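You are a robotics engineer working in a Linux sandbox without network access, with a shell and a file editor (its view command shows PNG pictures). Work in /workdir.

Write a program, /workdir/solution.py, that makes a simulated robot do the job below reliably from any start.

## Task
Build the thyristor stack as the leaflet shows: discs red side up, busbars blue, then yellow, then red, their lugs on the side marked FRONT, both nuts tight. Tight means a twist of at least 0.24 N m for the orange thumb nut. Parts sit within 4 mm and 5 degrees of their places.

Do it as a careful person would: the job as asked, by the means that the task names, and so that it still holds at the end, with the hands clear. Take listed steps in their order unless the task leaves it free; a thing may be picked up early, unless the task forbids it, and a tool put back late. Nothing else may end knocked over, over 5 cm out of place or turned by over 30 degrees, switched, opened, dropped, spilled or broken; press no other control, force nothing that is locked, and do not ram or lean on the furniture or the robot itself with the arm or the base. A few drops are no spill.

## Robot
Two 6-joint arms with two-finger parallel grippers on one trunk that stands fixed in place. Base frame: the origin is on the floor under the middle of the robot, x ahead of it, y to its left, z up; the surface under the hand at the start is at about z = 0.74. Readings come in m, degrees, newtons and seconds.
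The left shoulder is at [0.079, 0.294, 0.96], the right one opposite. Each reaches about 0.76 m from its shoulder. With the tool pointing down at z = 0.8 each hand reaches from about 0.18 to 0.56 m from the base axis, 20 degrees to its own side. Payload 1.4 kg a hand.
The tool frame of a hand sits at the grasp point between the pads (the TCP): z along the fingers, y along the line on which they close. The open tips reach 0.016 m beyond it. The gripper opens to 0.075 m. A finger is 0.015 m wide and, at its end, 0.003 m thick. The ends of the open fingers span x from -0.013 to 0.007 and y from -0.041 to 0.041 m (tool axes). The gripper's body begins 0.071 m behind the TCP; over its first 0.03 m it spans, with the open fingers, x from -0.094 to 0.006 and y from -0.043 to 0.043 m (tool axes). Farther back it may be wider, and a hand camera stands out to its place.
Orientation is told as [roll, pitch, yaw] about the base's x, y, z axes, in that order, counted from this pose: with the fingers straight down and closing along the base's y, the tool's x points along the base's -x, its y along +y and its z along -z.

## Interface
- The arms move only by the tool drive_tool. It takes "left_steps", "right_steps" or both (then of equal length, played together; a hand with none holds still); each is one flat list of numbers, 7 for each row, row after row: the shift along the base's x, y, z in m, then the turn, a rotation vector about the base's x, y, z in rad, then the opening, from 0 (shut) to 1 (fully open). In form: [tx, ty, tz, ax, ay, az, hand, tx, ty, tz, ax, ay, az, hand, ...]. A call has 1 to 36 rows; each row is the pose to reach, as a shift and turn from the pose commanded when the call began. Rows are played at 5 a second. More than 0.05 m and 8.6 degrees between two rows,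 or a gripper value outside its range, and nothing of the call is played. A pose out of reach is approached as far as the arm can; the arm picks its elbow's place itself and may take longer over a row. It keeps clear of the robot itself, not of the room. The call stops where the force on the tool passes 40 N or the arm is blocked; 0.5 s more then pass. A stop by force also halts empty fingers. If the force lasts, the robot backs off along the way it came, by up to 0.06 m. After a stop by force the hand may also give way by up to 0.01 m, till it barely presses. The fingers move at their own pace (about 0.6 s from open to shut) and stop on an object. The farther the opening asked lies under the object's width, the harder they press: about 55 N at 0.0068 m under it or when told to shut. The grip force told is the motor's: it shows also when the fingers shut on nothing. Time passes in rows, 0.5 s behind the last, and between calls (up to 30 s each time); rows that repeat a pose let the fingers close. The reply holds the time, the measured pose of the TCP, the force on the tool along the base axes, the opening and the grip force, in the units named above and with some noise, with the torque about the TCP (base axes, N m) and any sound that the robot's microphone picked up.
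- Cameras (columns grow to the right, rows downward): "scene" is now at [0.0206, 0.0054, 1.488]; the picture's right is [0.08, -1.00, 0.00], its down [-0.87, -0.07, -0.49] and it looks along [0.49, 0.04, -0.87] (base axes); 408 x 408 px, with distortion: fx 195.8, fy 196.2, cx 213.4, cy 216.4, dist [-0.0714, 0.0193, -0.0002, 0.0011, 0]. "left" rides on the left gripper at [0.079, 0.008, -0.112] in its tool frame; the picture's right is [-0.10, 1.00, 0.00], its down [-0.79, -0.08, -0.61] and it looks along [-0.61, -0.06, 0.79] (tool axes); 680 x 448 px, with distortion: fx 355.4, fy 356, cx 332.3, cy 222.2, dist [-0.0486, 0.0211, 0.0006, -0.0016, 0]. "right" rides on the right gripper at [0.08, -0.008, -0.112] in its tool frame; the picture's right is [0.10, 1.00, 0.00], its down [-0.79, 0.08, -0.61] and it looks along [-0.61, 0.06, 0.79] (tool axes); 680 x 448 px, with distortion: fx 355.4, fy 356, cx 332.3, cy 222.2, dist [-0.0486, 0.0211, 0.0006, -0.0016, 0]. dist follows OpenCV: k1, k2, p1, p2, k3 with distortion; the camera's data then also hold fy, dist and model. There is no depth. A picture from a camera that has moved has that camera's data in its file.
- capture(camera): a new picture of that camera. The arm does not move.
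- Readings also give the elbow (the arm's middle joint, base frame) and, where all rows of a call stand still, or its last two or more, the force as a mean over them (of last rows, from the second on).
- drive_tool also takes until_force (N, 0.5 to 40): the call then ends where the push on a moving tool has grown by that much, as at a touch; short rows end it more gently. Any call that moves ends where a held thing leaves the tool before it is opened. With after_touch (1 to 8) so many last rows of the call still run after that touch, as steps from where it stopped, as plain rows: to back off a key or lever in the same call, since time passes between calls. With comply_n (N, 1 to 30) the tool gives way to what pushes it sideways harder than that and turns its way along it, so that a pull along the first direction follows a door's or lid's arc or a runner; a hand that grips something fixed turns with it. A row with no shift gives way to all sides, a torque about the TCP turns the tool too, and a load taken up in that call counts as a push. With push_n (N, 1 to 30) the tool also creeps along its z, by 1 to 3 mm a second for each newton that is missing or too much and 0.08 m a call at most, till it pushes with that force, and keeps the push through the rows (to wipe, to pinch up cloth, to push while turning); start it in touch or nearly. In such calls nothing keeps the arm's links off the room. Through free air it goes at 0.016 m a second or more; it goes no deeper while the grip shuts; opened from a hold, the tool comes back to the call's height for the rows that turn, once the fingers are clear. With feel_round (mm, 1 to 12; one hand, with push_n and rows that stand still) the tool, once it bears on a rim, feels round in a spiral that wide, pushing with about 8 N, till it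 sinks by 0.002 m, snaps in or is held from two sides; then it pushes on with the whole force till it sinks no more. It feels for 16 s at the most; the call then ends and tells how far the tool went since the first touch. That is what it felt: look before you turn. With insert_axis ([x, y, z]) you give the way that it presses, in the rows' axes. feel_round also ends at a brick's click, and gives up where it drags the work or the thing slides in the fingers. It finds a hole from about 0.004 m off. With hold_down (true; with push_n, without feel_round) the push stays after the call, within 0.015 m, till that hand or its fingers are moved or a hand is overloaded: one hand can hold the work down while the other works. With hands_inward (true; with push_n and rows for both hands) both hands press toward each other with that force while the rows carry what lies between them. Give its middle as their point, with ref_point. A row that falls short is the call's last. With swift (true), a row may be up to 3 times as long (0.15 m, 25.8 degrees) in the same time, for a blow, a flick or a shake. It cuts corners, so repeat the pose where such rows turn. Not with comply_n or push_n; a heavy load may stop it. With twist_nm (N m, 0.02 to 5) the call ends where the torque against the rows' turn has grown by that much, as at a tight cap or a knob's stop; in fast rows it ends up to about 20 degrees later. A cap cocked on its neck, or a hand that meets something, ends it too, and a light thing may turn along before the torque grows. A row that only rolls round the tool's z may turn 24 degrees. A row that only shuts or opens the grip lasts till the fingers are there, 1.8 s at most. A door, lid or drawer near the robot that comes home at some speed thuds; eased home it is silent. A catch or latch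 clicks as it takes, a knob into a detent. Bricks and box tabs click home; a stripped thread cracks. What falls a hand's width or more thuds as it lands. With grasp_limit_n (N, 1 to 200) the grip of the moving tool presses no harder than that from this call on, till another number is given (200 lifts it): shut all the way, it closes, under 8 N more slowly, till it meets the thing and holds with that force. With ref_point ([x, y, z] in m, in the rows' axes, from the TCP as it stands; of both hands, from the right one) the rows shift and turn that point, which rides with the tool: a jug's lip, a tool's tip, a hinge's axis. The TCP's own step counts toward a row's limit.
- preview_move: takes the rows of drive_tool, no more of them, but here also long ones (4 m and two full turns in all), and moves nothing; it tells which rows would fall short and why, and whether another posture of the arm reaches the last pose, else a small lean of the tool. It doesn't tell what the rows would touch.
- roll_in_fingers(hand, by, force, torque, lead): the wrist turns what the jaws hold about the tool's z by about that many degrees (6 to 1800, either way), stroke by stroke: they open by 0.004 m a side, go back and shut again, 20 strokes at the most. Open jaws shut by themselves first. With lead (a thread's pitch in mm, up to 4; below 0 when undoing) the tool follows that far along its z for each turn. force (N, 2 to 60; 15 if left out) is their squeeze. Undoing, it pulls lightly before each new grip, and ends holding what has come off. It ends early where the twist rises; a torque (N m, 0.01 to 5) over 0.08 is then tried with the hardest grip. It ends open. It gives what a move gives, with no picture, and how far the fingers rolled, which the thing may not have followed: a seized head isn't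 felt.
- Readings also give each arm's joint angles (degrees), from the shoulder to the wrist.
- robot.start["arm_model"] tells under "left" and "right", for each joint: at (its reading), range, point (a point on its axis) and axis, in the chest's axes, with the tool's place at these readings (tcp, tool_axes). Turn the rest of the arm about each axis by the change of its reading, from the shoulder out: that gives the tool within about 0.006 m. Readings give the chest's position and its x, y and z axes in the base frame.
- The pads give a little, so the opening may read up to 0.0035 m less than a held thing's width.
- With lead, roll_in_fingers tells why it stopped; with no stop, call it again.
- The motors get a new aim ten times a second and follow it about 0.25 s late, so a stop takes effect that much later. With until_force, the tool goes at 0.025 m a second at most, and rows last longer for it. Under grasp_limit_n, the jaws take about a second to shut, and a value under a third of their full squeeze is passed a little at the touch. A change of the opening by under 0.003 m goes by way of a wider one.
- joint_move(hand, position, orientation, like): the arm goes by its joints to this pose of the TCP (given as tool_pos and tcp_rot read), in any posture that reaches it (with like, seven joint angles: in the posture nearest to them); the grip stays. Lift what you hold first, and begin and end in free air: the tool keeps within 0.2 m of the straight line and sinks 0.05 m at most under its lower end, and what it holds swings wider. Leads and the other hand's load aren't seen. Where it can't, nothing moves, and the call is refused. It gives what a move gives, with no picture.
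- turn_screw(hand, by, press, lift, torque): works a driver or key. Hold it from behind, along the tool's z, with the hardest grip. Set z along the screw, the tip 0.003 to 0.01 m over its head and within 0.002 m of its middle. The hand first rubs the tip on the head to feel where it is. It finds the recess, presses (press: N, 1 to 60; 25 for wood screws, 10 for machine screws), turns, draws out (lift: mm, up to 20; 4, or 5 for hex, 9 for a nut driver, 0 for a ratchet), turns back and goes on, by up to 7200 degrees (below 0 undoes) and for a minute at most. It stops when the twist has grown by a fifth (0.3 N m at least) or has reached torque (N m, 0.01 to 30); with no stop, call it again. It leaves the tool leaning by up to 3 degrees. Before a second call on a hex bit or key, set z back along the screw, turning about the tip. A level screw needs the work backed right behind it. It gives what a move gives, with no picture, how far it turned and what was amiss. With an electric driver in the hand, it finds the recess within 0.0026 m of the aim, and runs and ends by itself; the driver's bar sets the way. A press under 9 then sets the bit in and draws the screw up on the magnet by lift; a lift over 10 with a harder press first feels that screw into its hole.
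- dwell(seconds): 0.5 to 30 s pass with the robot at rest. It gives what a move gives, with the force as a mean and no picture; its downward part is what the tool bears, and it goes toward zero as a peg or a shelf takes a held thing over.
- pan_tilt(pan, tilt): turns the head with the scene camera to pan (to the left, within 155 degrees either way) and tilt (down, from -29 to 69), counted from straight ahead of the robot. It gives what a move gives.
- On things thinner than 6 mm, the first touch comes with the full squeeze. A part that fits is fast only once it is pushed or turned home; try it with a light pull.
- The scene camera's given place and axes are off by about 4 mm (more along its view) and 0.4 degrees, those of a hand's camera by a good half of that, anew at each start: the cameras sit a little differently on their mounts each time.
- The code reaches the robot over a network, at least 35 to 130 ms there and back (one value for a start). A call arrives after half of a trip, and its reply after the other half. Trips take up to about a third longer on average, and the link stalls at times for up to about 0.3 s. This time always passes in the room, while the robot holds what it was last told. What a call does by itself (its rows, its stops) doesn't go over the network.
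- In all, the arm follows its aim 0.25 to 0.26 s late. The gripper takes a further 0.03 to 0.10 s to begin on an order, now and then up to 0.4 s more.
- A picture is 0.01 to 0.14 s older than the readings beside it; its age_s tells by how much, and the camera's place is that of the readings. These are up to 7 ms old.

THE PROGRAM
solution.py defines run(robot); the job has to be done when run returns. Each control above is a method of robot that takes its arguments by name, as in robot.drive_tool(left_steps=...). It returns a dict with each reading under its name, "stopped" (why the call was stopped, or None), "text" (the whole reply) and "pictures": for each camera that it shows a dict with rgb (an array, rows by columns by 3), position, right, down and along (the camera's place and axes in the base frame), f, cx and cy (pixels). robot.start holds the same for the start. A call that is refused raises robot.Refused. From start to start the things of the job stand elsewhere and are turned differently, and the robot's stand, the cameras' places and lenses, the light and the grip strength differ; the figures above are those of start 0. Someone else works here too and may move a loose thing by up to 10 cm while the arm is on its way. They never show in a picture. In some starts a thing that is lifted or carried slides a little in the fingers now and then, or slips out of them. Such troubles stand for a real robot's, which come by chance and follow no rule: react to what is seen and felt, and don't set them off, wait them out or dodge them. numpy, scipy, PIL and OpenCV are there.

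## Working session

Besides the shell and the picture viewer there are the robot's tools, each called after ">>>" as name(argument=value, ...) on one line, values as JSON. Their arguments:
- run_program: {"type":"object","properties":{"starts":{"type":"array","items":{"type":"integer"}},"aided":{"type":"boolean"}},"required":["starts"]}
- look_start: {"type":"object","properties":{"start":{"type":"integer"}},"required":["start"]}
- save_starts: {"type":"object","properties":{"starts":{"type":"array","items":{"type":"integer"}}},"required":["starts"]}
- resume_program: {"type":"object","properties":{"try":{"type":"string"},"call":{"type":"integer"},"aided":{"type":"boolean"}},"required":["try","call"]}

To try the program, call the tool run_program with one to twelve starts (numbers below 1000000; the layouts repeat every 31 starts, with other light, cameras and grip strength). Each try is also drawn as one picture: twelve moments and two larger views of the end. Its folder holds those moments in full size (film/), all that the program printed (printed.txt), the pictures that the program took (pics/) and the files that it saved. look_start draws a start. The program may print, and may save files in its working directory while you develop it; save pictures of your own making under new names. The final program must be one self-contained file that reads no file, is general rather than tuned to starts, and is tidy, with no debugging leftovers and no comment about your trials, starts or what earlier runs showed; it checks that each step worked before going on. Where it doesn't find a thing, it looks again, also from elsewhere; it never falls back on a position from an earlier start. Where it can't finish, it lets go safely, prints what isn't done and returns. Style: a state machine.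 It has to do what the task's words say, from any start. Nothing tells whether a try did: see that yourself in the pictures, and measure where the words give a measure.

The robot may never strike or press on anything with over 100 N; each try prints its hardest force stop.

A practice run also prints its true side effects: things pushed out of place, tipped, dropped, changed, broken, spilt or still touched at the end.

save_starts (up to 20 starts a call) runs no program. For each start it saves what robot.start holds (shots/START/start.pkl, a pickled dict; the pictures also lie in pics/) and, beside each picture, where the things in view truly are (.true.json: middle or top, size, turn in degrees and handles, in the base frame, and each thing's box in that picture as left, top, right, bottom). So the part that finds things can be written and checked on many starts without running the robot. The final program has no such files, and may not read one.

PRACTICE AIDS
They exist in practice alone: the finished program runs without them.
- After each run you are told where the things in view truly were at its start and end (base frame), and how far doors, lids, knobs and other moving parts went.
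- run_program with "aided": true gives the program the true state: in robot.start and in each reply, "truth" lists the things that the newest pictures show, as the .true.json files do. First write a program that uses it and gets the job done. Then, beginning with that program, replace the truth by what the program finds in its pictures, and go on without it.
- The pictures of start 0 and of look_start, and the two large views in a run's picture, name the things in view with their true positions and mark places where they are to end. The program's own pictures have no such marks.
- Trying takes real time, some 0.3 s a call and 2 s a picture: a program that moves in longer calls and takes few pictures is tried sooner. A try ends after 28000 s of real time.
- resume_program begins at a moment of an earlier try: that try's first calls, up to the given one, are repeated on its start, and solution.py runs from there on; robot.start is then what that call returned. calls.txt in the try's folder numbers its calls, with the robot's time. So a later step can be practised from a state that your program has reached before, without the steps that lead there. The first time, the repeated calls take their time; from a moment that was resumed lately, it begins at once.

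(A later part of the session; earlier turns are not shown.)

```bash
cd /workdir; cat src/e_room.py src/f_arm.py src/g_eyes.py
```

```text
# ---------------------------------------------------------------- keeping clear of things

FAR = 20 * MM
HAND_BALLS = np.array([[0, 25, -5, 27], [0, -25, -5, 27], [-25, 25, -42, 40], [-25, -25, -42, 40], [-45, 0, -85, 68],
                       [-44, 0, -140, 38], [-44, 0, -180, 38], [87, 0, -122, 30], [35, 0, -125, 25]]) * MM
WRIST_BALLS = np.array([[74, 0, 0, 40], [74, 0, 45, 42], [74, 0, 78, 42], [25, 0, 38, 42]]) * MM
ARM_RADII = np.r_[WRIST_BALLS[:, 3], np.array([45, 45, 48, 50, 55]) * MM]
BALL_RADII = np.r_[HAND_BALLS[:, 3], ARM_RADII]


class Thing(Frame):
    def __init__(self, belief, shape, T, sigma):
        super().__init__(belief, T, sigma)
        self.shape, self.missed = shape, 0

    def middle(self):
        return carry(self.world(), self.shape.middle[None])[0]


def balls(frames):
    """Middles of the balls that cover a hand, its wrist and its forearm."""
    elbow, wrist = frames[..., 2:3, :3, 3], frames[..., 3:4, :3, 3]
    forearm = wrist + np.linspace(0, 1, 5)[:, None] * (elbow - wrist)
    return np.concatenate([carry(frames[..., 6, :, :], HAND_BALLS[:, :3]),
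                           carry(frames[..., 3, :, :], WRIST_BALLS[:, :3]), forearm], -2)


def nearest(distance, T, things):
    """How near a body at each of the poses T comes to the things, up to FAR."""
    least = np.full(len(T), FAR)
    if things and len(T):
        clumps = np.concatenate([carry(thing.world(), thing.shape.clumps) for thing in things])
        V = inv(T)
        pose, clump = np.nonzero(distance(carry(V, clumps.mean(1))) < FAR + CLUMP)
        np.minimum.at(least, pose, distance(carry(V[pose], clumps[clump])).min(1, initial=FAR))
    return least


class Room:
    """The things, the bench that they lie on, and what stands round it."""

    def __init__(self):
        self.things = []
        self.bench, self.low, self.high = np.eye(4), np.array([0.15, -1]), np.array([1, 1])
        self.walls = []

    def others(self, *left_out):
        return [thing for thing in self.things if thing not in left_out]

    def over_bench(self, points):
        """Distance of points from the bench top."""
        local = carry(inv(self.bench), points)
        return box_distance(local, np.r_[self.low - 0.01, -0.1], np.r_[self.high + 0.01, 0])

    def holds_up(self, shape, T):
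        """Whether a thing at the poses T lies well within the edges of the bench."""
        corners = carry(inv(self.bench) @ T, shape.corners)[..., :2]
        return ((corners > self.low + 15 * MM) & (corners < self.high - 15 * MM)).all((1, 2))

    def from_walls(self, points):
        return np.min([box_distance(carry(inv(T), points), low, high) for T, low, high in self.walls], 0)

    def gap(self, arm, q, opening, things, tips=0.0):
        """Clearance of an arm in the postures q. Its fingertips may come nearer by tips."""
        frames = arm.hand.frames(q)
        T, links = frames[:, 6], balls(frames)[:, len(HAND_BALLS):]
        fingers, body = (carry(T, points) for points in arm.gripper.corners(opening))
        gaps = [nearest(lambda points: arm.gripper.distance(points, opening, tips), T, things),
                self.over_bench(fingers).min(1) + 2 * tips, self.over_bench(body).min(1),
                self.from_walls(np.concatenate([fingers, body], 1)).min(1),
                (self.from_walls(links) - ARM_RADII).min(1)]
        for thing in things:
            if thing.shape.radius > 0.1:
                points = carry(thing.world(), thing.shape.clumps[::3, 0])
                gaps.append((norm(links[:, :, None] - points) - ARM_RADII[:, None]).min((1, 2)))
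        return np.min(gaps, 0)

    def gap_of(self, shape, T, things):
        """Clearance of a thing at the poses T from other things and the walls."""
        return np.minimum(nearest(shape.field, T, things), self.from_walls(carry(T, shape.corners)).min(1))


def apart(own, other):
    """Clearance between the balls of one arm in many postures and those of the other in some."""
    gaps = norm(own[:, None, :, None] - other[None, :, None]) - BALL_RADII[:, None] - BALL_RADII
    return gaps.min((1, 2, 3))
# ---------------------------------------------------------------- driving an arm

ROW_SHIFT, ROW_TURN, MOST_ROWS = 35 * MM, 6.5 * DEG, 36


def length(A, B):
    """The rows that it takes from A to B at full pace."""
    step = step_between(A, B)
    return np.maximum(norm(step[..., :3]) / ROW_SHIFT, norm(step[..., 3:]) / ROW_TURN)


def eased(A, B, pace):
    count = int(length(A, B) / pace) + 1
    return stepped(A, np.r_[np.arange(count) + 0.5, count][:, None] / count * step_between(A, B))


class Arm:
    """Commands are the wanted joint readings, plus a learnt trim, plus what friction and the load take away."""

    STIFFNESS = np.array([80, 80, 80, 10, 10, 10])
    FRICTION = np.array([0.1, 0.33, 0.3, 0.22, 0.18, 0.16]) * DEG

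    def __init__(self, robot, belief, side):
        self.robot, self.side, self.sign = robot, side, 1 if side == 'left' else -1
        self.gripper = Gripper(self.sign)
        self.hand = Hand(belief, shift(*np.add(robot.start['chest position'], [0.06, 0.3 * self.sign, 0])))
        self.take(robot.start)
        self.mounts = [inv(self.reading) @ camera_pose(robot.start['pictures'][side])]
        self.eye = Frame(belief, self.mounts[0], spread(1.5, 3.5, 0.2, 0.2), self.hand)
        self.command, self.aim, self.trim, self.lead = self.reading, self.hand.q, np.zeros(6), np.zeros(6)
        self.asked, self.force, self.load_point = self.opening, np.zeros(3), np.zeros((1, 3))
        self.held = self.partner = self.picture = None
        self.home = shift(0.26, 0.33 * self.sign, 1.02) @ tool_axes(0.0, 10 * DEG)

    def take(self, reply):
        self.reading = shift(*reply[self.side + '_tool_pos'])
        self.reading[:3, :3] = Rotation.from_euler('xyz', reply[self.side + '_tcp_rot'], degrees=True).as_matrix()
        self.reading = self.reading @ DOWN
        self.opening = reply[self.side + '_opening']
        self.hand.read(self.reading)

    def take_picture(self):
        data = self.robot.capture(camera=self.side)['pictures'][self.side]
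        self.mounts.append(inv(self.reading) @ camera_pose(data))
        mount = stepped(self.mounts[0], np.median(step_between(self.mounts[0], np.array(self.mounts)), 0))
        self.hand.read(camera_pose(data) @ inv(mount))
        self.picture = Picture(data, self.eye)
        return self.picture

    def aimed(self):
        return self.hand.frames(self.aim)[6]

    def balls(self):
        return balls(self.hand.frames(self.hand.q))[None]

    def give(self, q, force):
        """How far each joint must be driven past its place to exert a force at the load point."""
        frames = chain(q)
        places, axes = joint_lines(frames)
        levers = np.cross(axes, carry(frames[..., 6, :, :], self.load_point) - places)
        return (levers * force[..., None, :]).sum(-1) / self.STIFFNESS

    def lead_on(self, change):
        self.lead = np.clip(self.lead + 1.5 * change, -self.FRICTION, self.FRICTION)
        return self.lead

    def play(self, joints, opening=None, force=None, **options):
        """Play joint readings as rows, while what the tool exerts goes over to a force. Tells of a stop."""
        change = 0 * self.force if force is None else force - self.force
        ramp = min(max(3, norm(change) / 0.8), len(joints))
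        forces = self.force + np.minimum(np.arange(1, len(joints) + 1) / ramp, 1)[:, None] * change
        openings = np.broadcast_to(self.asked if opening is None else opening, len(joints))
        leads = [self.lead_on(change) for change in np.diff(np.vstack([self.aim, joints]), axis=0)]
        poses = self.hand.place @ chain(joints + self.trim + leads + self.give(joints, forces))[:, 6]
        for part in np.array_split(np.arange(len(poses)), (len(poses) - 1) // MOST_ROWS + 1):
            rows = np.c_[step_between(self.command, poses[part]), np.clip(openings[part] / FULL_OPENING, 0, 1)]
            try:
                reply = self.robot.drive_tool(**{self.side + '_steps': rows.ravel().tolist()}, **options)
            except self.robot.Refused as refusal:
                raise Trouble(f'a move was refused ({refusal})')
            last = part[-1]
            self.command, self.aim, self.asked, self.force = poses[last], joints[last], openings[last], forces[last]
            self.take(reply)
            self.partner.take(reply)
            if reply['stopped']:
                self.command, self.aim = self.reading, self.hand.q
                self.trim, self.lead = -self.give(self.aim, self.force), np.zeros(6)
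                return reply['stopped']
            if any(key.startswith(self.side + ' hand out of reach') for key in reply):
                self.aim = self.hand.q
                self.command = self.hand.place @ chain(self.aim + self.trim + self.give(self.aim, self.force))[6]
                raise Trouble(f'the {self.side} arm was held back')

    def follow(self, way, pace=1.0, **options):
        """Go through poses in straight lines."""
        poses = np.concatenate([eased(A, B, pace) for A, B in zip([self.aimed(), *way], way)])
        joints, ok = self.hand.joints(poses, 0.5 * DEG, 6 * DEG)
        if not ok[-1]:
            raise Trouble(f'the {self.side} arm does not reach that far')
        stop = self.play(joints, **options)
        if stop:
            raise Trouble(f'the {self.side} arm was stopped ({stop})')

    def correction(self, point):
        """The small change of the joints that does most to bring a point of the tool to where it is aimed."""
        frames = chain(self.aim)
        places, axes = joint_lines(frames)
        J = np.vstack([np.cross(axes, carry(frames[6], point[None]) - places).T, 50 * MM * axes.T])
        return np.linalg.solve(J.T @ J + (20 * MM) ** 2 * np.eye(6), J.T @ J @ (self.aim - self.hand.q))

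    def settle(self, T, tolerance, points=PAD, tries=5):
        """Trim the commands, in free air, until some points of the tool are where T has them."""
        if length(self.aimed(), T) > 0.15:
            self.follow([T], 0.3)
        q = self.hand.joints(T)[0]
        for _ in range(tries):
            miss = carry(self.hand.world(), points) - carry(T, points)
            if norm(miss * [1, 1, 0.6]).max() < tolerance:
                break
            change = self.correction(points.mean(0))
            self.lead_on(0.5 * change)
            self.trim = np.clip(self.trim + 0.6 * change, -5 * DEG, 5 * DEG)
            self.play(q[None])
        return norm(carry(self.hand.world(), points) - carry(T, points)).max()

    def fingers(self, opening, **options):
        self.play(self.aim[None], opening, **options)

    def exert(self, force):
        self.play(np.tile(self.aim, (int(norm(force - self.force) / 0.8) + 3, 1)), force=force)
# ---------------------------------------------------------------- keeping track of things

SIGHTING = spread(0.2, 0.2, 0.2, 0.2)
CREEP = spread(0.04, 0.03, 0.02, 0.03)


def convincing(fit):
    return fit.count >= 12 and fit.share > 0.52 and fit.surprise < 30


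class Eyes:
    def __init__(self, belief, room):
        self.belief, self.room = belief, room

    def calibrate(self, arm, picture):
        """Learn how a camera sits on its hand from the open fingers."""
        fit = best_fit(picture, Fingers(arm.opening), inv(arm.eye.T), self.belief.doubt(arm.hand, arm.eye),
                       Fingers.solids)
        if convincing(fit):
            self.belief.learn(arm.hand, arm.eye, fit.weight, fit.pull, spread(0.15, 0.15, 0.1, 0.1))

    def blockers(self, arm, things):
        """The solids that may hide something from an arm's camera."""
        hands = [moved_solids(each.hand.world(), each.gripper.solids(each.opening, each is arm))
                 for each in (arm, arm.partner)]
        return np.concatenate(hands + [moved_solids(thing.world(), thing.shape.solids) for thing in things])

    def fit(self, arm, thing, slack=np.zeros(6)):
        V = inv(arm.eye.world())
        blockers = moved_solids(V, self.blockers(arm, self.room.others(thing)))
        doubt = self.belief.doubt(thing, arm.eye) + np.diag(slack ** 2)
        return best_fit(arm.picture, thing.shape, V @ thing.world(), doubt, blockers)

    def accept(self, arm, thing, fit):
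        self.belief.learn(thing, arm.eye, fit.weight, fit.pull, SIGHTING)
        thing.missed = 0

    def look(self, arm):
        """Take a picture and refine the belief. Gives the things that were seen where they were expected."""
        picture = arm.take_picture()
        V = inv(arm.eye.world())
        shown = [thing for thing in self.room.things
                 if picture.shows(carry(V @ thing.world(), thing.shape.corners), Fingers.solids).any()]
        shown.sort(key=lambda thing: np.trace(self.belief.doubt(thing, arm.eye)) / thing.shape.radius)
        seen, doubtful = {}, []
        for thing in shown:
            self.belief.loosen(thing, CREEP)
            fit = self.fit(arm, thing)
            if convincing(fit):
                self.accept(arm, thing, fit)
                seen[thing] = fit
            elif fit.count >= 25:
                doubtful.append(thing)
        for thing in doubtful:
            fit = self.fit(arm, thing)
            if not convincing(fit):
                slack = spread(6, 2, 2, 5) * [1, 1, 1, 1, 1, thing.shape.symmetry > 0]
                first, fit = fit, self.fit(arm, thing, slack)
                if not convincing(fit) or fit.share < 0.68 or fit.count < 25:
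                    thing.missed += first.share < 0.4 and first.count >= 40
                    continue
                self.belief.loosen(thing, slack)
            self.accept(arm, thing, fit)
            seen[thing] = fit
        return seen
```

```bash
cd /workdir; cat src/h_planner.py
```

```text
# ---------------------------------------------------------------- planning

CLEAR, TIPS, HOVER = 15 * MM, 6 * MM, 30 * MM
TO_TAKE, TO_LEAVE = 15 * MM, 7 * MM
Hold = namedtuple('Hold', 'cost arm grip place')
Move = namedtuple('Move', 'cost thing arm grip width goal final')
Haul = namedtuple('Haul', 'cost thing arm twin tool way')
TRAIL, NOTCH = 68 * MM, 7 * DEG


def move_between(cost, thing, take, place, final):
    """Take a thing by a hold, and put it at a place: in the stack (final), or on the bench."""
    twin, (grip, width, _) = inv(thing.world()) @ take.place, thing.shape.grips[take.grip]
    return Move(cost, thing, take.arm, twin @ grip, width, place @ inv(twin), final)


def trailed(T, way):
    """Where a thing comes to lie when it is pulled a way along the bench by its hole at +x."""
    bearing = np.arctan2(way[..., 1], way[..., 0])
    swing = 2 * np.arctan(np.tan(wrap(yaw_of(T) - bearing) / 2) * np.exp(-norm(way) / TRAIL))
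    return shift(*(carry(T, HOLES)[1] + way).T) @ turn(2, bearing + swing) @ shift(-ROD_X)


def cheapest(moves):
    return min(filter(None, moves), key=lambda move: move.cost, default=None)


def crowding(gap):
    """The cost of a clearance."""
    return np.where(gap > 3 * MM, 25 * MM / np.maximum(gap, MM) - 25 * MM / FAR, np.inf)


def strain(q):
    """The cost of a posture that is stretched or twisted."""
    return np.exp(-q[:, 2] / (22 * DEG)) * 2 + abs(q[:, 4:]).sum(1) * 0.3


def opened(width, extra):
    return min(width + extra, FULL_OPENING)


class Planner:
    def __init__(self, room, arms):
        self.room, self.arms, self.random = room, arms, np.random.default_rng(1)

    def gaps(self, arm, T, opening=None):
        """Clearance of an arm and its load at the tool poses T; below zero out of reach."""
        q, ok = arm.hand.joints(T, 2 * DEG, 11 * DEG)
        out, things = np.full(len(T), -1.0), self.room.others(arm.held)
        if ok.any():
            opening = arm.opening if opening is None else opening
            gaps = [self.room.gap(arm, q[ok], opening, things), apart(balls(arm.hand.frames(q[ok])), arm.partner.balls())]
            if arm.held:
                load = T[ok] @ arm.held.T
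                gaps += [self.room.gap_of(arm.held.shape, load, things),
                         self.room.over_bench(carry(load, arm.held.shape.corners)).min(1),
                         (norm(carry(load, arm.held.shape.corners)[:, :, None] - arm.partner.balls())
                          - BALL_RADII).min((1, 2))]
            out[ok] = np.min(gaps, 0)
        return out

    def route(self, arm, goal, opening):
        """Via poses that lead to a goal through free air: a roadmap whose edges are checked as needed."""
        ends = np.array([arm.aimed(), goal])
        end_gaps = self.gaps(arm, ends, opening)

        def free(A, B, clear):
            T = between(A, B, int(2.5 * length(A, B)) + 2)
            need = np.minimum(clear, np.min([gap - 2 * MM + 0.4 * clear * length(end, T)
                                             for gap, end in zip(np.maximum(end_gaps, -5 * MM), ends)], 0))
            return (self.gaps(arm, T, opening) >= need).all()

        if free(*ends, CLEAR):
            return [goal]
        for count, scatter, clear in ((120, 0.05, CLEAR), (400, 0.1, CLEAR), (400, 0.12, CLEAR / 2)):
            t = np.clip(self.random.uniform(-0.4, 1.4, (count, 1)), 0, 1)
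            vias = arm.hand.frames(arm.aim + t * (arm.hand.joints(goal)[0] - arm.aim))[:, 6]
            inward = arm.hand.place[:3, 3] + 0.2 * EZ - vias[:, :3, 3]
            vias[:, :3, 3] += (self.random.normal(size=(count, 3)) * scatter * self.random.random((count, 1))
                               + inward * self.random.uniform(0, 0.4, (count, 1))
                               + EZ * self.random.uniform(0, 0.15, (count, 1)))
            nodes = np.concatenate([ends, vias[self.gaps(arm, vias, opening) > clear + 3 * MM][:150]])
            i, j = grid(np.arange(len(nodes)), np.arange(len(nodes)))
            cost, checked = (length(nodes[i], nodes[j]) + 1.5).reshape(len(nodes), -1), set()
            for _ in range(250):
                total, before = dijkstra(cost, indices=1, return_predecessors=True)
                if np.isinf(total[0]):
                    break
                path = [0]
                while path[-1] != 1:
                    path.append(before[path[-1]])
                for a, b in zip(path, path[1:]):
                    if (a, b) not in checked and not free(nodes[a], nodes[b], clear):
                        cost[a, b] = cost[b, a] = np.inf
                        break
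                    checked.add((a, b))
                else:
                    return list(nodes[path[1:]])
        raise Trouble(f'the {arm.side} arm finds no free way')

    def way_out(self, arm, T, opening):
        """The pose that is best drawn back to from T, with the fingers moving in their own plane."""
        back = np.cross(T[:3, 1], EZ)
        angles = np.array([0, 25, 50, 70, 85, -25, -50]) * DEG
        back *= -np.sign(back @ (T[:3, 2] - T[:3, 0])) / norm(back)
        steps = np.outer(np.cos(angles), EZ) + np.outer(np.sin(angles), back)
        distances = np.arange(1, 16) * 10 * MM
        poses = shift(*(steps[:, None] * distances[:, None]).reshape(-1, 3).T) @ T
        gaps = self.gaps(arm, poses, opening).reshape(len(steps), -1)
        score = gaps[:, :5].mean(1, keepdims=True) + np.minimum.accumulate(gaps, 1) + gaps
        return poses[(score + steps[:, 2:] * MM - 0.03 * distances - (distances < 35 * MM)).argmax()]

    def viewpoint(self, arm, points, things, work=None, near=0.2):
        """A pose from which an arm's camera sees the points, clear of the partner's work poses."""
        count, uniform, target = 900, self.random.uniform, points.mean(0)
        bearing = np.arctan2(*(target - arm.hand.place[:3, 3])[1::-1])
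        T = tool_axes(bearing + uniform(-1.1, 1.1, count), uniform(-10, 62, count) * DEG, uniform(-0.3, 0.3, count))
        rays = np.c_[uniform(-0.6, 0.6, count), uniform(-0.45, 0.1, count), np.ones(count)]
        rays *= (uniform(near, near + 0.2, count) / norm(rays))[:, None]
        T[:, :3, 3] = target - carry(T @ arm.eye.T, rays[:, None])[:, 0]
        T = np.concatenate([[arm.aimed()], T])
        T = T[(self.gaps(arm, T, 0.0) >= FAR) & (T[:, 2, 3] > TABLE + 0.06)]
        blockers = [moved_solids(thing.world(), thing.shape.solids) for thing in things] + [Fingers.solids]
        partner = arm.partner
        if work is not None:
            busy = balls(partner.hand.frames(partner.hand.joints(work)[0]))
            T = T[apart(balls(arm.hand.frames(arm.hand.joints(T)[0])), busy) > 2 * FAR]
        for pose in [partner.hand.world()] if work is None else work[:2]:
            blockers.append(moved_solids(pose, partner.gripper.solids(partner.opening, False)))
        if not len(T):
            raise Trouble(f'the {arm.side} arm finds no place to look from')
        blockers, own = np.concatenate(blockers), moved_solids(inv(arm.eye.T), arm.gripper.solids(0.0, True))
        scores = []
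        for pose in T[:120]:
            V = inv(pose @ arm.eye.T)
            shown = arm.picture.shows(carry(V, points), np.concatenate([own, moved_solids(V, blockers)]))
            sight = carry(V, target[None])[0]
            score = shown.mean() - 0.8 * norm(sight) - 0.004 * length(arm.aimed(), pose)
            if work is None:
                score -= 0.3 * (V[:3, 2] @ sight) / norm(sight)
            else:
                other = target - (work[0] @ partner.eye.T)[:3, 3]
                score -= 0.3 * abs(V[:3, :3] @ other @ sight) / norm(other) / norm(sight)
            scores.append(score + 0.05 * (length(arm.aimed(), pose) < 0.01))
        return T[np.argmax(scores)]

    def rate(self, arm, shape, places, grips, things, extra, lift):
        """The least cost of holding a thing at each place by each grip, and the twin of the place that has it."""
        tools = np.array([shape.grips[k][0] for k in grips])
        widths = np.array([shape.grips[k][1] for k in grips])
        T = places[:, None, None] @ shape.twins[None, None] @ tools[None, :, None]
        cost, (q, ok) = np.full(T.shape[:3], np.inf), arm.hand.joints(T)
        for width in np.unique(widths):
            index = np.nonzero(ok & (widths == width)[:, None])
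            poses, gap = T[index], np.full(len(index[0]), FAR)
            for height in sorted({0, lift / 3, lift}):
                alive = np.nonzero(gap > 3 * MM)[0]
                if len(alive):
                    joints, reached = arm.hand.joints(shift(z=height) @ poses[alive])
                    clearance = self.room.gap(arm, joints, opened(width, extra), things, TIPS)
                    gap[alive] = np.minimum(gap[alive], clearance * reached)
            cost[index] = crowding(gap) + strain(q[index])
        return cost.min(2), places[:, None] @ shape.twins[cost.argmin(2)]

    def free_spots(self, thing, count):
        """Poses in which a thing could lie on the bench with room round it."""
        room, shape = self.room, thing.shape
        xy = self.random.uniform(room.low, np.minimum(room.high, [1, 0.15]), (12 * count, 2))
        spots = room.bench @ shift(*xy.T) @ turn(2, self.random.uniform(-np.pi, np.pi, len(xy)))
        spots = spots[room.holds_up(shape, spots)]
        return spots[room.gap_of(shape, spots, room.others(thing)) > 10 * MM][:count]

    def holds(self, thing, place, extra, lift, things, loosely=False):
        """The ways to hold a thing at a place, the best first. Loosely, it may hang a little askew or high."""
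        shape, found = thing.shape, []
        for arm in self.arms:
            places, costs = [place], [0]
            if loosely:
                across = np.cross(place[:3, 3] - arm.hand.place[:3, 3], EZ)
                for tilt, high, cost in ((3, 0.8, 1), (6, 1.6, 2.5), (0, 3, 3), (0, 6, 6)):
                    places.append(stepped(place, np.r_[high * MM * EZ, tilt * DEG * across / norm(across)]))
                    costs.append(cost)
            cost, twins = self.rate(arm, shape, np.array(places), range(len(shape.grips)), things, extra, lift)
            cost += np.add.outer(costs, [grip[2] for grip in shape.grips])
            found += [Hold(cost[n, k], arm, k, twins[n, k]) for k, n in enumerate(cost.argmin(0)) if cost[n, k] < np.inf]
        return sorted(found, key=lambda hold: hold.cost)

    def takes(self, thing):
        return self.holds(thing, thing.world(), TO_TAKE, HOVER, self.room.others(thing))

    def best_at(self, thing, spots, holds, extra):
        """For each spot, the least cost of going on with one of the holds, that hold, and the spot's twin for it."""
        best = [(np.inf, None, None)] * len(spots)
        for arm in self.arms:
            own = [hold for hold in holds if hold.arm is arm][:6]
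            if own and len(spots):
                cost, twins = self.rate(arm, thing.shape, spots, [hold.grip for hold in own],
                                        self.room.others(thing), extra, HOVER)
                cost += [hold.cost for hold in own]
                best = [min(old, (cost[n, k], own[k], twins[n, k]), key=lambda entry: entry[0])
                        for n, (old, k) in enumerate(zip(best, cost.argmin(1)))]
        return best

    def transfer(self, thing, leaves, patience):
        """The next move toward one of the holds at a thing's seat: straight there, or to a spot for a better grip."""
        shape, takes = thing.shape, self.takes(thing)
        moves = [move_between(take.cost + leave.cost - shape.grips[take.grip][2], thing, take, leave.place, True)
                 for take in takes for leave in leaves if (take.arm, take.grip) == (leave.arm, leave.grip)]
        direct = min([move.cost for move in moves], default=np.inf)
        if takes and leaves and direct > leaves[0].cost + patience + 1:
            spots = self.free_spots(thing, 400 if shape.symmetry else 50)
            onward = np.array([entry[0] for entry in self.best_at(thing, spots, leaves, TO_TAKE)])
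            good = np.argsort(onward)[:60 if shape.symmetry else 10]
            for n, (cost, take, place) in zip(good, self.best_at(thing, spots[good], takes, TO_LEAVE)):
                if onward[n] + cost < np.inf:
                    way = norm(place[:3, 3] - thing.world()[:3, 3])
                    moves.append(move_between(onward[n] + patience + 0.3 * cost + 2 * way, thing, take, place, False))
        return cheapest(moves)

    def put_away(self, thing, points):
        """A move that takes a thing away from some points."""
        spots = self.free_spots(thing, 150 if thing.shape.symmetry else 50)
        spots = spots[norm(spots[:, None, :2, 3] - points[:, :2]).min(1) > thing.shape.radius + 25 * MM]
        moves = [move_between(cost + 10 * norm(place[:3, 3] - thing.world()[:3, 3]), thing, take, place, False)
                 for cost, take, place in self.best_at(thing, spots, self.takes(thing), TO_LEAVE) if take]
        return cheapest(moves)

    def stroke(self, arm, nut, place, grip):
        """The longest clockwise run of turns of a nut at a place that a grip can follow, and its cost."""
        away = np.arctan2(*(arm.hand.place[:3, 3] - place[:3, 3])[1::-1])
        turns = turn(2, away + np.pi - yaw_of(place @ grip) - np.arange(0, 2 * np.pi, NOTCH))
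        q, ok = arm.hand.joints(place @ turns @ grip, 6 * DEG, 22 * DEG)
        if ok.any():
            ok[ok] = self.room.gap(arm, q[ok], 42 * MM, self.room.others(nut), TIPS) > 7 * MM
        runs = ndimage.label(ok)[0]
        run = np.nonzero(ok & (runs == np.bincount(runs, ok).argmax()))[0]
        if len(run) < 6:
            return turns[:1], np.inf
        run = run[max(len(run) - 15, 0) // 2:][:15]
        return turns[run], 60 / len(run) + 2 * strain(q[run]).mean()

    def wrenches(self, nut, place):
        """The ways to hold a nut on its rod for turning, the best first."""
        found = []
        for arm in self.arms:
            for k, (grip, _, cost) in enumerate(nut.shape.grips):
                turns, effort = self.stroke(arm, nut, place, grip)
                found.append(Hold(cost + effort, arm, k, place @ turns[0]))
        return sorted([hold for hold in found if hold.cost < np.inf], key=lambda hold: hold.cost)

    def hooks(self, arm, thing, hole):
        """Poses in which the corner of the shut fingertips dips into a hole, with their costs, the best first."""
        count, uniform = 2500, self.random.uniform
        bearing = np.arctan2(*(hole - arm.hand.place[:3, 3])[1::-1])
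        roll = uniform(-1, 1, count) * uniform(0, 1.7, count)
        T = tool_axes(bearing + uniform(-0.6, 0.6, count), uniform(25, 72, count) * DEG, roll)
        corners = carry(T, TIP)
        T[:, :3, 3] = hole - 3 * MM * EZ - corners[np.arange(count), corners[..., 2].argmin(1)]
        q, ok = arm.hand.joints(T)
        T, q, roll = T[ok][:400], q[ok][:400], roll[ok][:400]
        if not len(T):
            return []
        cost = crowding(self.room.gap(arm, q, 0.0, self.room.others(thing), TIPS)) + strain(q) + 2 * roll ** 2
        cost[~arm.hand.joints(shift(z=HOVER) @ T)[1]] = np.inf
        return [(cost[n], T[n]) for n in np.argsort(cost)[:3] if cost[n] < np.inf]

    def haul(self, thing):
        """The best way to pull a thing that no grip reaches to where one does."""
        room, shape, found = self.room, thing.shape, []
        others, bearings = room.others(thing), around(18)
        ways = bearings[:, None] * np.arange(1, 15)[:, None] * 10 * MM
        for twin in shape.twins if shape.symmetry else []:
            T = thing.world() @ twin
            hooks = [(cost, arm, tool) for arm in self.arms
                     for cost, tool in self.hooks(arm, thing, carry(T, HOLES)[1] + shape.height * EZ)]
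            if not hooks:
                continue
            spots = trailed(T, ways.reshape(-1, 3))
            gaps = room.gap_of(shape, spots, others).reshape(ways.shape[:2])
            free = room.holds_up(shape, spots).reshape(gaps.shape)
            free &= gaps > min(room.gap_of(shape, T[None], others)[0] - 2 * MM, 5 * MM)
            onward = np.full(gaps.shape, np.inf)
            ends = np.logical_and.accumulate(free, 1) & (np.arange(gaps.shape[1]) % 2 == 1)
            grips = np.argsort([cost for _, _, cost in shape.grips])
            if ends.any():
                places = spots[ends.ravel()]
                onward[ends] = 25 * np.min([norm(places[:, :2, 3] - arm.hand.place[:2, 3]) for arm in self.arms], 0)
                onward[ends] += np.min([np.minimum(self.rate(arm, shape, places, grips[::2], others, TO_TAKE, 0)[0], 8)
                                        for arm in self.arms], (0, 2))
            for cost, arm, tool in hooks:
                q, ok = arm.hand.joints(shift(*ways[free].T) @ tool)
                gap = np.zeros(free.shape)
                gap[free] = ok * room.gap(arm, q, 0.0, others, TIPS)
                total = cost + onward + 8 * norm(ways) + crowding(np.minimum.accumulate(np.minimum(gap, gaps + 5 * MM), 1))
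                best = np.unravel_index(total.argmin(), total.shape)
                if total[best] < np.inf:
                    found.append(Haul(total[best], thing, arm, twin, inv(T) @ tool, ways[best]))
        return cheapest(found)
```

```bash
cd /workdir; cat src/m_job.py
```

```text
# ---------------------------------------------------------------- the job

NUT = 'thumb nut'
LEAFLET = ['insulator', 'blue busbar', 'cooling block', 'disc', 'yellow busbar', 'cooling block', 'disc',
           'red busbar', 'cooling block', 'insulator', 'clamp bar', NUT, NUT]
PRESS = 4.0
PITCH, LEAD_IN = 1.25 * MM, 5 * MM
LIGHT_GRIP, FIRM_GRIP, FULL_GRIP = 10, 35, 200
SNUG, TIGHT = 0.22, 0.42


class Job:
    """A state machine: each state does one step, checks it, and names the next state."""

    def __init__(self, robot):
        self.robot, self.belief, self.room = robot, Belief(), Room()
        self.shapes = {shape.name: shape for shape in (
            foot_shape(), rest_shape(), block_shape(), insulator_shape(), disc_shape(), bar_shape(), nut_shape(),
            busbar_shape('blue', -22), busbar_shape('yellow', 0), busbar_shape('red', 22))}
        self.arms = left, right = [Arm(robot, self.belief, side) for side in ('left', 'right')]
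        left.partner, right.partner = right, left
        self.eyes, self.planner = Eyes(self.belief, self.room), Planner(self.room, self.arms)
        self.stack, self.to_tighten, self.move, self.regrips = [], [], None, 0
        for arm in self.arms:
            arm.picture = Picture(robot.start['pictures'][arm.side], arm.eye)
            self.eyes.calibrate(arm, arm.picture)

    # ------------------------------------------------------------ helpers

    def travel(self, arm, goal, opening=None):
        """Bring an arm to a pose through free air, slowly where it is tight."""
        opening = arm.opening if arm.held else arm.asked if opening is None else opening
        tight = self.planner.gaps(arm, goal[None], opening)[0] < CLEAR
        entry = self.planner.way_out(arm, goal, opening) if tight else goal
        if length(arm.aimed(), entry) > 0.02 or abs(opening - arm.opening) > 3 * MM:
            arm.follow(self.planner.route(arm, entry, opening), 0.6 if arm.held else 1.0,
                       opening=None if arm.held else opening)
        if tight:
            arm.settle(entry, 3 * MM, tries=2)
            arm.follow([goal], 0.3)

    def make_way(self, arm, work):
        """Send the other arm home if it stands near the poses that this one will work in."""
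        busy = balls(arm.hand.frames(arm.hand.joints(np.array(work))[0]))
        if apart(arm.partner.balls(), busy)[0] < 2 * FAR:
            self.travel(arm.partner, arm.partner.home, 0.0)

    def watch(self, arm, points, work):
        """Let the other hand's camera look at some points while this arm works in some poses."""
        others = self.room.others(self.move.thing)
        self.travel(arm.partner, self.planner.viewpoint(arm.partner, points, others, work), 0.0)

    def seat(self):
        """The frame that the next part is laid by, its place in that frame, and the height it comes down from."""
        foot, shape = self.stack[0], self.shapes[LEAFLET[len(self.stack) - 1]]
        if shape.name == NUT:
            taken = self.stack[-1].shape.name == NUT
            return foot, shift(-np.sign(self.stack[-1].T[0, 3]) * ROD_X if taken else -ROD_X, 0, ROD_TOP), 7 * MM
        if not shape.symmetry:
            return self.stack[-1], shift(z=self.stack[-1].shape.height), 7 * MM
        height = sum(thing.shape.height for thing in self.stack)
        return foot, shift(z=height), ROD_TOP + 4 * MM - height

    def hold(self, move):
        """The thing now rides with the hand; it may slide, and swing about the line between the pads."""
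        arm, G = move.arm, move.grip
        swing = np.r_[np.cross(carry(G, PAD)[0], G[:3, 1]), G[:3, 1]] * 3 * DEG
        slack = adjoint(G) * [2 * MM, 0.5 * MM, 2 * MM, 0.8 * DEG, 0, 0.8 * DEG]
        self.belief.put(move.thing, inv(G), np.c_[slack, swing], arm.hand)
        arm.held, arm.hand.load = move.thing, move.thing.shape.weight
        arm.load_point = carry(inv(G), move.thing.shape.middle[None])

    def let_go(self, arm, T, sigma, parent=None):
        """Hand the weight over, open the fingers a little and draw back."""
        thing, opening = arm.held, opened(self.move.width, TO_LEAVE)
        arm.held, arm.hand.load = None, 0.0
        self.belief.put(thing, T, sigma * [1, 1, 1, 1, 1, thing.shape.symmetry > 0], parent)
        arm.play(np.tile(arm.aim, (5, 1)), [arm.asked] * 3 + [opening] * 2, force=0 * EZ)
        arm.follow([self.planner.way_out(arm, arm.aimed(), opening)], 0.3)

    def wiggle(self, arm, place, radius):
        """Let the held thing rub round a place, so that it finds its way in."""
        k = np.arange(1, 25)
        size = radius * np.sin(np.pi * k / 24).clip(0) ** 0.7
        twist = turn(2, 0.6 * size / ROD_X * np.sin(0.55 * k) * (arm.held.shape.symmetry > 0))
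        poses = place @ shift(size * np.cos(0.9 * k), size * np.sin(0.9 * k)) @ twist @ inv(arm.held.T)
        arm.play(arm.hand.joints(poses)[0])

    # ------------------------------------------------------------ states

    def leaves(self, part, things):
        """The ways to hold a part at its seat, among some things."""
        base, place, lift = self.seat()
        seat, shape = base.world() @ place, part.shape
        if shape.name == NUT:
            return self.planner.wrenches(part, seat)
        return self.planner.holds(part, seat, TO_LEAVE, lift, things, not shape.symmetry)

    def make_room(self, part):
        """A move of a loose thing that is in the way of the hand at the seat, or else at the part."""
        points, ideal = carry(part.world(), part.shape.corners), self.leaves(part, self.stack)
        if ideal and not self.leaves(part, self.room.others(part)):
            tool = ideal[0].place @ part.shape.grips[ideal[0].grip][0]
            points = carry(tool, ideal[0].arm.gripper.corners(0.0)[1])
            points = points[points[:, 2] < points[:, 2].min() + 25 * MM]
        loose = [thing for thing in self.room.others(part, *self.stack) if thing.shape.grips]
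        for thing in sorted(loose, key=lambda thing: norm(points - thing.middle()).min())[:3]:
            move = self.planner.put_away(thing, points) or self.planner.haul(thing)
            if move:
                return move

    def choose(self):
        """Plan the next move of the part that the leaflet asks for."""
        if self.to_tighten:
            return self.reach_nut
        if len(self.stack) > len(LEAFLET):
            return self.finish
        name = LEAFLET[len(self.stack) - 1]
        parts = [thing for thing in self.room.others(*self.stack) if thing.shape.name == name]
        self.move = (cheapest(self.planner.transfer(part, self.leaves(part, self.room.others(part)), 2 + 3 * self.regrips)
                              for part in parts)
                     or cheapest(self.planner.haul(part) for part in parts if not self.planner.takes(part))
                     or cheapest(map(self.make_room, parts)))
        if self.move is None:
            raise Trouble(f'no way was found to bring the {name} to the stack')
        return self.haul if isinstance(self.move, Haul) else self.fetch

    def haul(self):
        """Dip the shut fingertips into a hole of a thing that lies too far off, and pull it nearer."""
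        _, thing, arm, twin, hook, way = self.move

        def tool(height):
            return shift(z=height) @ thing.world() @ twin @ hook

        self.make_way(arm, [tool(0), shift(*way) @ tool(0.1)])
        self.travel(arm, tool(HOVER), 0.0)
        if thing not in self.eyes.look(arm):
            raise Trouble(f'the {thing.shape.name} is not where it was')
        arm.settle(tool(12 * MM), 2 * MM, tries=3)
        self.eyes.look(arm)
        arm.settle(tool(7 * MM), 1.2 * MM)
        arm.load_point, start = PAD, tool(0)
        arm.follow([start], 0.15)
        arm.exert(-PRESS * EZ)
        before = carry(arm.hand.world(), PAD)[0]
        arm.follow([shift(*way) @ start], 0.15, force=0.6 * (PRESS + thing.shape.weight) * way / norm(way) - PRESS * EZ)
        arm.aim = arm.hand.q
        arm.exert(0 * EZ)
        gone = (carry(arm.hand.world(), PAD)[0] - before) * [1, 1, 0]
        self.belief.put(thing, trailed(thing.world() @ twin, gone) @ inv(twin), spread(8, 0.3, 0.3, 15))
        arm.follow([self.planner.way_out(arm, arm.aimed(), 0.0)], 0.3)
        self.eyes.look(arm)
        return self.choose

    def fetch(self):
        move = self.move
        arm, thing = move.arm, move.thing

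        def tool(height):
            return shift(z=height) @ thing.world() @ move.grip

        self.make_way(arm, [tool(0), tool(0.1), move.goal @ move.grip, shift(z=0.1) @ move.goal @ move.grip])
        self.travel(arm, tool(HOVER), opened(move.width, TO_TAKE))
        if thing not in self.eyes.look(arm):
            raise Trouble(f'the {thing.shape.name} is not where it was')
        surprise = length(arm.aimed(), tool(HOVER))
        arm.settle(tool(HOVER - 10 * MM), 2 * MM, tries=3)
        if surprise > 0.07:
            self.eyes.look(arm)
        arm.follow([tool(1.5 * MM)], 0.25)
        arm.settle(tool(0), 1.5 * MM, tries=3)
        arm.fingers(0.0)
        if not -5 * MM < arm.opening - move.width < 2.5 * MM:
            raise Trouble(f'the fingers missed the {thing.shape.name}')
        self.hold(move)
        arm.follow([shift(z=HOVER + 10 * MM) @ arm.aimed()], 0.25, force=thing.shape.weight * EZ)
        self.eyes.look(arm)
        return self.bring if move.final else self.set_aside

    def set_aside(self):
        """Put the held thing down on the bench, to be taken with another grip."""
        move = self.move
        arm, thing = move.arm, move.thing
        self.travel(arm, shift(z=HOVER) @ move.goal @ inv(thing.T))
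        arm.settle(shift(z=12 * MM) @ move.goal @ inv(thing.T), 3 * MM, tries=2)
        arm.follow([shift(z=-2 * MM) @ move.goal @ inv(thing.T)], 0.15)
        self.let_go(arm, move.goal, spread(3, 0.3, 0.3, 3))
        self.eyes.look(arm)
        self.regrips += 1
        return self.choose

    def bring(self):
        """Carry the held part over its seat, with the other hand's camera watching."""
        move, (base, place, lift) = self.move, self.seat()
        arm, thing = move.arm, move.thing
        self.place = inv(base.world()) @ move.goal
        self.place[:2, 3] = place[:2, 3]
        if thing.shape.symmetry:
            self.place = place @ turn(2, np.pi * round(yaw_of(self.place) / np.pi))
        places = shift(z=np.array([lift, 0, lift / 2, lift + 0.04])) @ base.world() @ self.place
        points = np.vstack([*carry(places[[0, 0, 1]], thing.shape.clumps[::3, 0]),
                            carry(places[0], HOLES - 0.02 * EZ)])
        work = places @ inv(thing.T)
        work = np.concatenate([work, [arm.aimed(), self.planner.way_out(arm, work[1], arm.opening)]])
        if thing.shape.name == NUT:
            turns = self.planner.stroke(arm, thing, places[1], move.grip)[0]
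            work = np.concatenate([work, places[1] @ turns @ move.grip])
        self.watch(arm, points, work)
        self.travel(arm, shift(z=12 * MM) @ work[0])
        return self.thread if thing.shape.name == NUT else self.lower

    def over_seat(self, height):
        return shift(z=height) @ self.seat()[0].world() @ self.place

    def marks(self):
        return HOLES if self.move.thing.shape.symmetry else HOLES * 0.3

    def short_of(self, height):
        """How far the held part hangs above a height over its seat."""
        return (carry(self.move.thing.world(), self.marks()) - carry(self.over_seat(height), self.marks()))[:, 2].max()

    def line_up(self):
        lift, arm, thing = self.seat()[2], self.move.arm, self.move.thing
        for height, tolerance in ((lift + 5 * MM, 2 * MM), (lift, 0.8 * MM)):
            self.eyes.look(arm.partner)
            self.eyes.look(arm)
            arm.settle(self.over_seat(height) @ inv(thing.T), tolerance, carry(thing.T, self.marks()))

    def sink(self, height, allowed, pace):
        """Let the held part down to a height over its seat, working it in where it catches."""
        arm, thing = self.move.arm, self.move.thing
        arm.follow([self.over_seat(height) @ inv(thing.T)], pace)
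        for radius in (2 * MM, 4 * MM):
            if self.short_of(height) > allowed:
                self.wiggle(arm, self.over_seat(height), radius)
        if self.short_of(height) > allowed:
            self.eyes.look(arm.partner)
            self.eyes.look(arm)
            if self.short_of(height) > allowed:
                raise Trouble(f'the {thing.shape.name} does not go down')

    def lower(self):
        """Line the part up with its seat, let it down, and let go."""
        base, level, lift = self.seat()
        self.line_up()
        for height, pace in ((lift - 12 * MM, 0.12), (lift - 45 * MM, 0.2)):
            if height > 5 * MM:
                self.sink(height, 4 * MM, pace)
        self.sink(-2.5 * MM, 4 * MM, 0.2 if lift > 20 * MM else 0.12)
        seated = base.world() @ level @ turn(2, yaw_of(self.place))
        self.let_go(self.move.arm, inv(self.stack[0].world()) @ seated, spread(1.5, 1.5, 2, 2), self.stack[0])
        return self.check

    def thread(self):
        """Slip the held nut over its rod, and turn it until a light pull shows that the thread has taken it."""
        (foot, place, _), arm, nut = self.seat(), self.move.arm, self.move.thing
        self.line_up()
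        self.sink(-LEAD_IN - 3 * MM, 5.5 * MM, 0.1)
        arm.exert(-0.7 * EZ)
        start = self.over_seat(-LEAD_IN)
        turns = self.planner.stroke(arm, nut, start, self.move.grip)[0]
        arm.play(arm.hand.joints(start @ turns @ inv(nut.T))[0], grasp_limit_n=LIGHT_GRIP)
        arm.play(np.tile(arm.aim, (6, 1)), force=1.8 * EZ, grasp_limit_n=FULL_GRIP)
        rise = self.short_of(-LEAD_IN)
        arm.exert(0 * EZ)
        if rise > LEAD_IN:
            raise Trouble('the thread did not take the nut')
        self.let_go(arm, shift(z=-LEAD_IN) @ place, spread(0.3, 1, 0.3, 0), foot)
        self.stack.append(nut)
        self.to_tighten.append(nut)
        self.regrips = self.strokes = 0
        return self.choose

    def reach_nut(self):
        """Put the open fingers round a nut on its rod, with the other hand's camera watching."""
        nut, bar = self.to_tighten[0], self.stack[LEAFLET.index('clamp bar') + 1]
        holds = self.planner.wrenches(nut, self.rod_place(nut))
        if not holds:
            raise Trouble('no hand can turn the nut')
        arm, (grip, width, cost) = holds[0].arm, nut.shape.grips[holds[0].grip]
        self.move = Move(cost, nut, arm, grip, width, nut.world(), True)
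        self.turns = self.planner.stroke(arm, nut, self.rod_place(nut), grip)[0]
        work = self.on_nut(self.turns[::-1])
        points = np.vstack([carry(thing.world(), thing.shape.clumps[:, 0]) for thing in (nut, nut, bar)])
        self.watch(arm, points, np.concatenate([work, [arm.aimed(), shift(z=0.05) @ work[-1]]]))
        self.travel(arm, shift(z=HOVER) @ work[-1], opened(width, TO_TAKE))
        self.eyes.look(arm.partner)
        self.eyes.look(arm)
        arm.follow([self.on_nut(self.turns[0])], 0.2)
        arm.load_point = PAD
        return self.run_down

    def rod_place(self, nut):
        return self.stack[0].world() @ shift(np.sign(nut.T[0, 3]) * ROD_X, 0, nut.T[2, 3])

    def on_nut(self, turns):
        return self.rod_place(self.move.thing) @ turns @ self.move.grip

    def twist(self, turns, grip, torque):
        """Take hold of the nut, turn it, let go and go back. Tells how far it turned if it came to a stop."""
        arm, opening = self.move.arm, opened(self.move.width, 11 * MM)
        arm.settle(self.on_nut(turns[0]), 2 * MM, tries=2)
        arm.fingers(0.0, grasp_limit_n=grip)
        if not -5 * MM < arm.opening - self.move.width < 2.5 * MM:
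            raise Trouble('the fingers missed the nut')
        start = arm.hand.world()
        stop = arm.play(arm.hand.joints(self.on_nut(turns[1:]))[0], twist_nm=torque)
        turned = -step_between(start, arm.hand.world())[5]
        self.move.thing.T = shift(z=-PITCH * turned / (2 * np.pi)) @ self.move.thing.T
        self.strokes += 1
        arm.fingers(opening, grasp_limit_n=FULL_GRIP)
        back = self.turns[0] @ turn(2, np.linspace(-turned, 0, int(abs(turned) / NOTCH) + 2))
        arm.play(arm.hand.joints(self.on_nut(back))[0])
        return turned if stop else None

    def run_down(self):
        """A few quick strokes, with a grip so light that it slips when the nut meets the clamp bar."""
        nut, bar_top = self.move.thing, sum(thing.shape.height for thing in self.stack if thing.shape.name != NUT)
        if self.strokes > 90:
            raise Trouble('the nut does not come tight')
        for _ in range(3):
            if self.twist(self.turns, LIGHT_GRIP, SNUG) is not None or nut.T[2, 3] < bar_top - 0.5 * MM:
                nut.T[2, 3] = max(nut.T[2, 3], bar_top - 0.5 * MM)
                return self.tighten
        self.eyes.look(self.move.arm.partner)
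        return self.run_down

    def tighten(self):
        """Turn slowly with a firm grip up to the torque; a second go must find the nut tight already."""
        arm, nut = self.move.arm, self.move.thing
        slowly = self.turns[0] @ turn(2, -np.arange(37) * 0.8 * DEG)
        for _ in range(3):
            turned = self.twist(slowly, FIRM_GRIP, TIGHT)
            if turned is None:
                break
            if turned < 6 * DEG:
                arm.follow([self.planner.way_out(arm, arm.aimed(), arm.opening)], 0.3)
                self.eyes.look(arm.partner)
                self.to_tighten.remove(nut)
                return self.choose
        return self.run_down

    def check(self):
        (base, place, _), arm, thing = self.seat(), self.move.arm, self.move.thing
        self.eyes.look(arm)
        self.eyes.look(arm.partner)
        off = inv(base.world() @ place) @ thing.world()
        if norm(off[:2, 3]) > 3.5 * MM or abs(off[2, 3]) > 2 * MM or off[2, 2] < np.cos(3.5 * DEG):
            raise Trouble(f'the {thing.shape.name} does not sit in its place')
        self.regrips = 0
        self.stack.append(thing)
        return self.choose

    def finish(self):
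        for arm in self.arms:
            self.travel(arm, arm.home)
```

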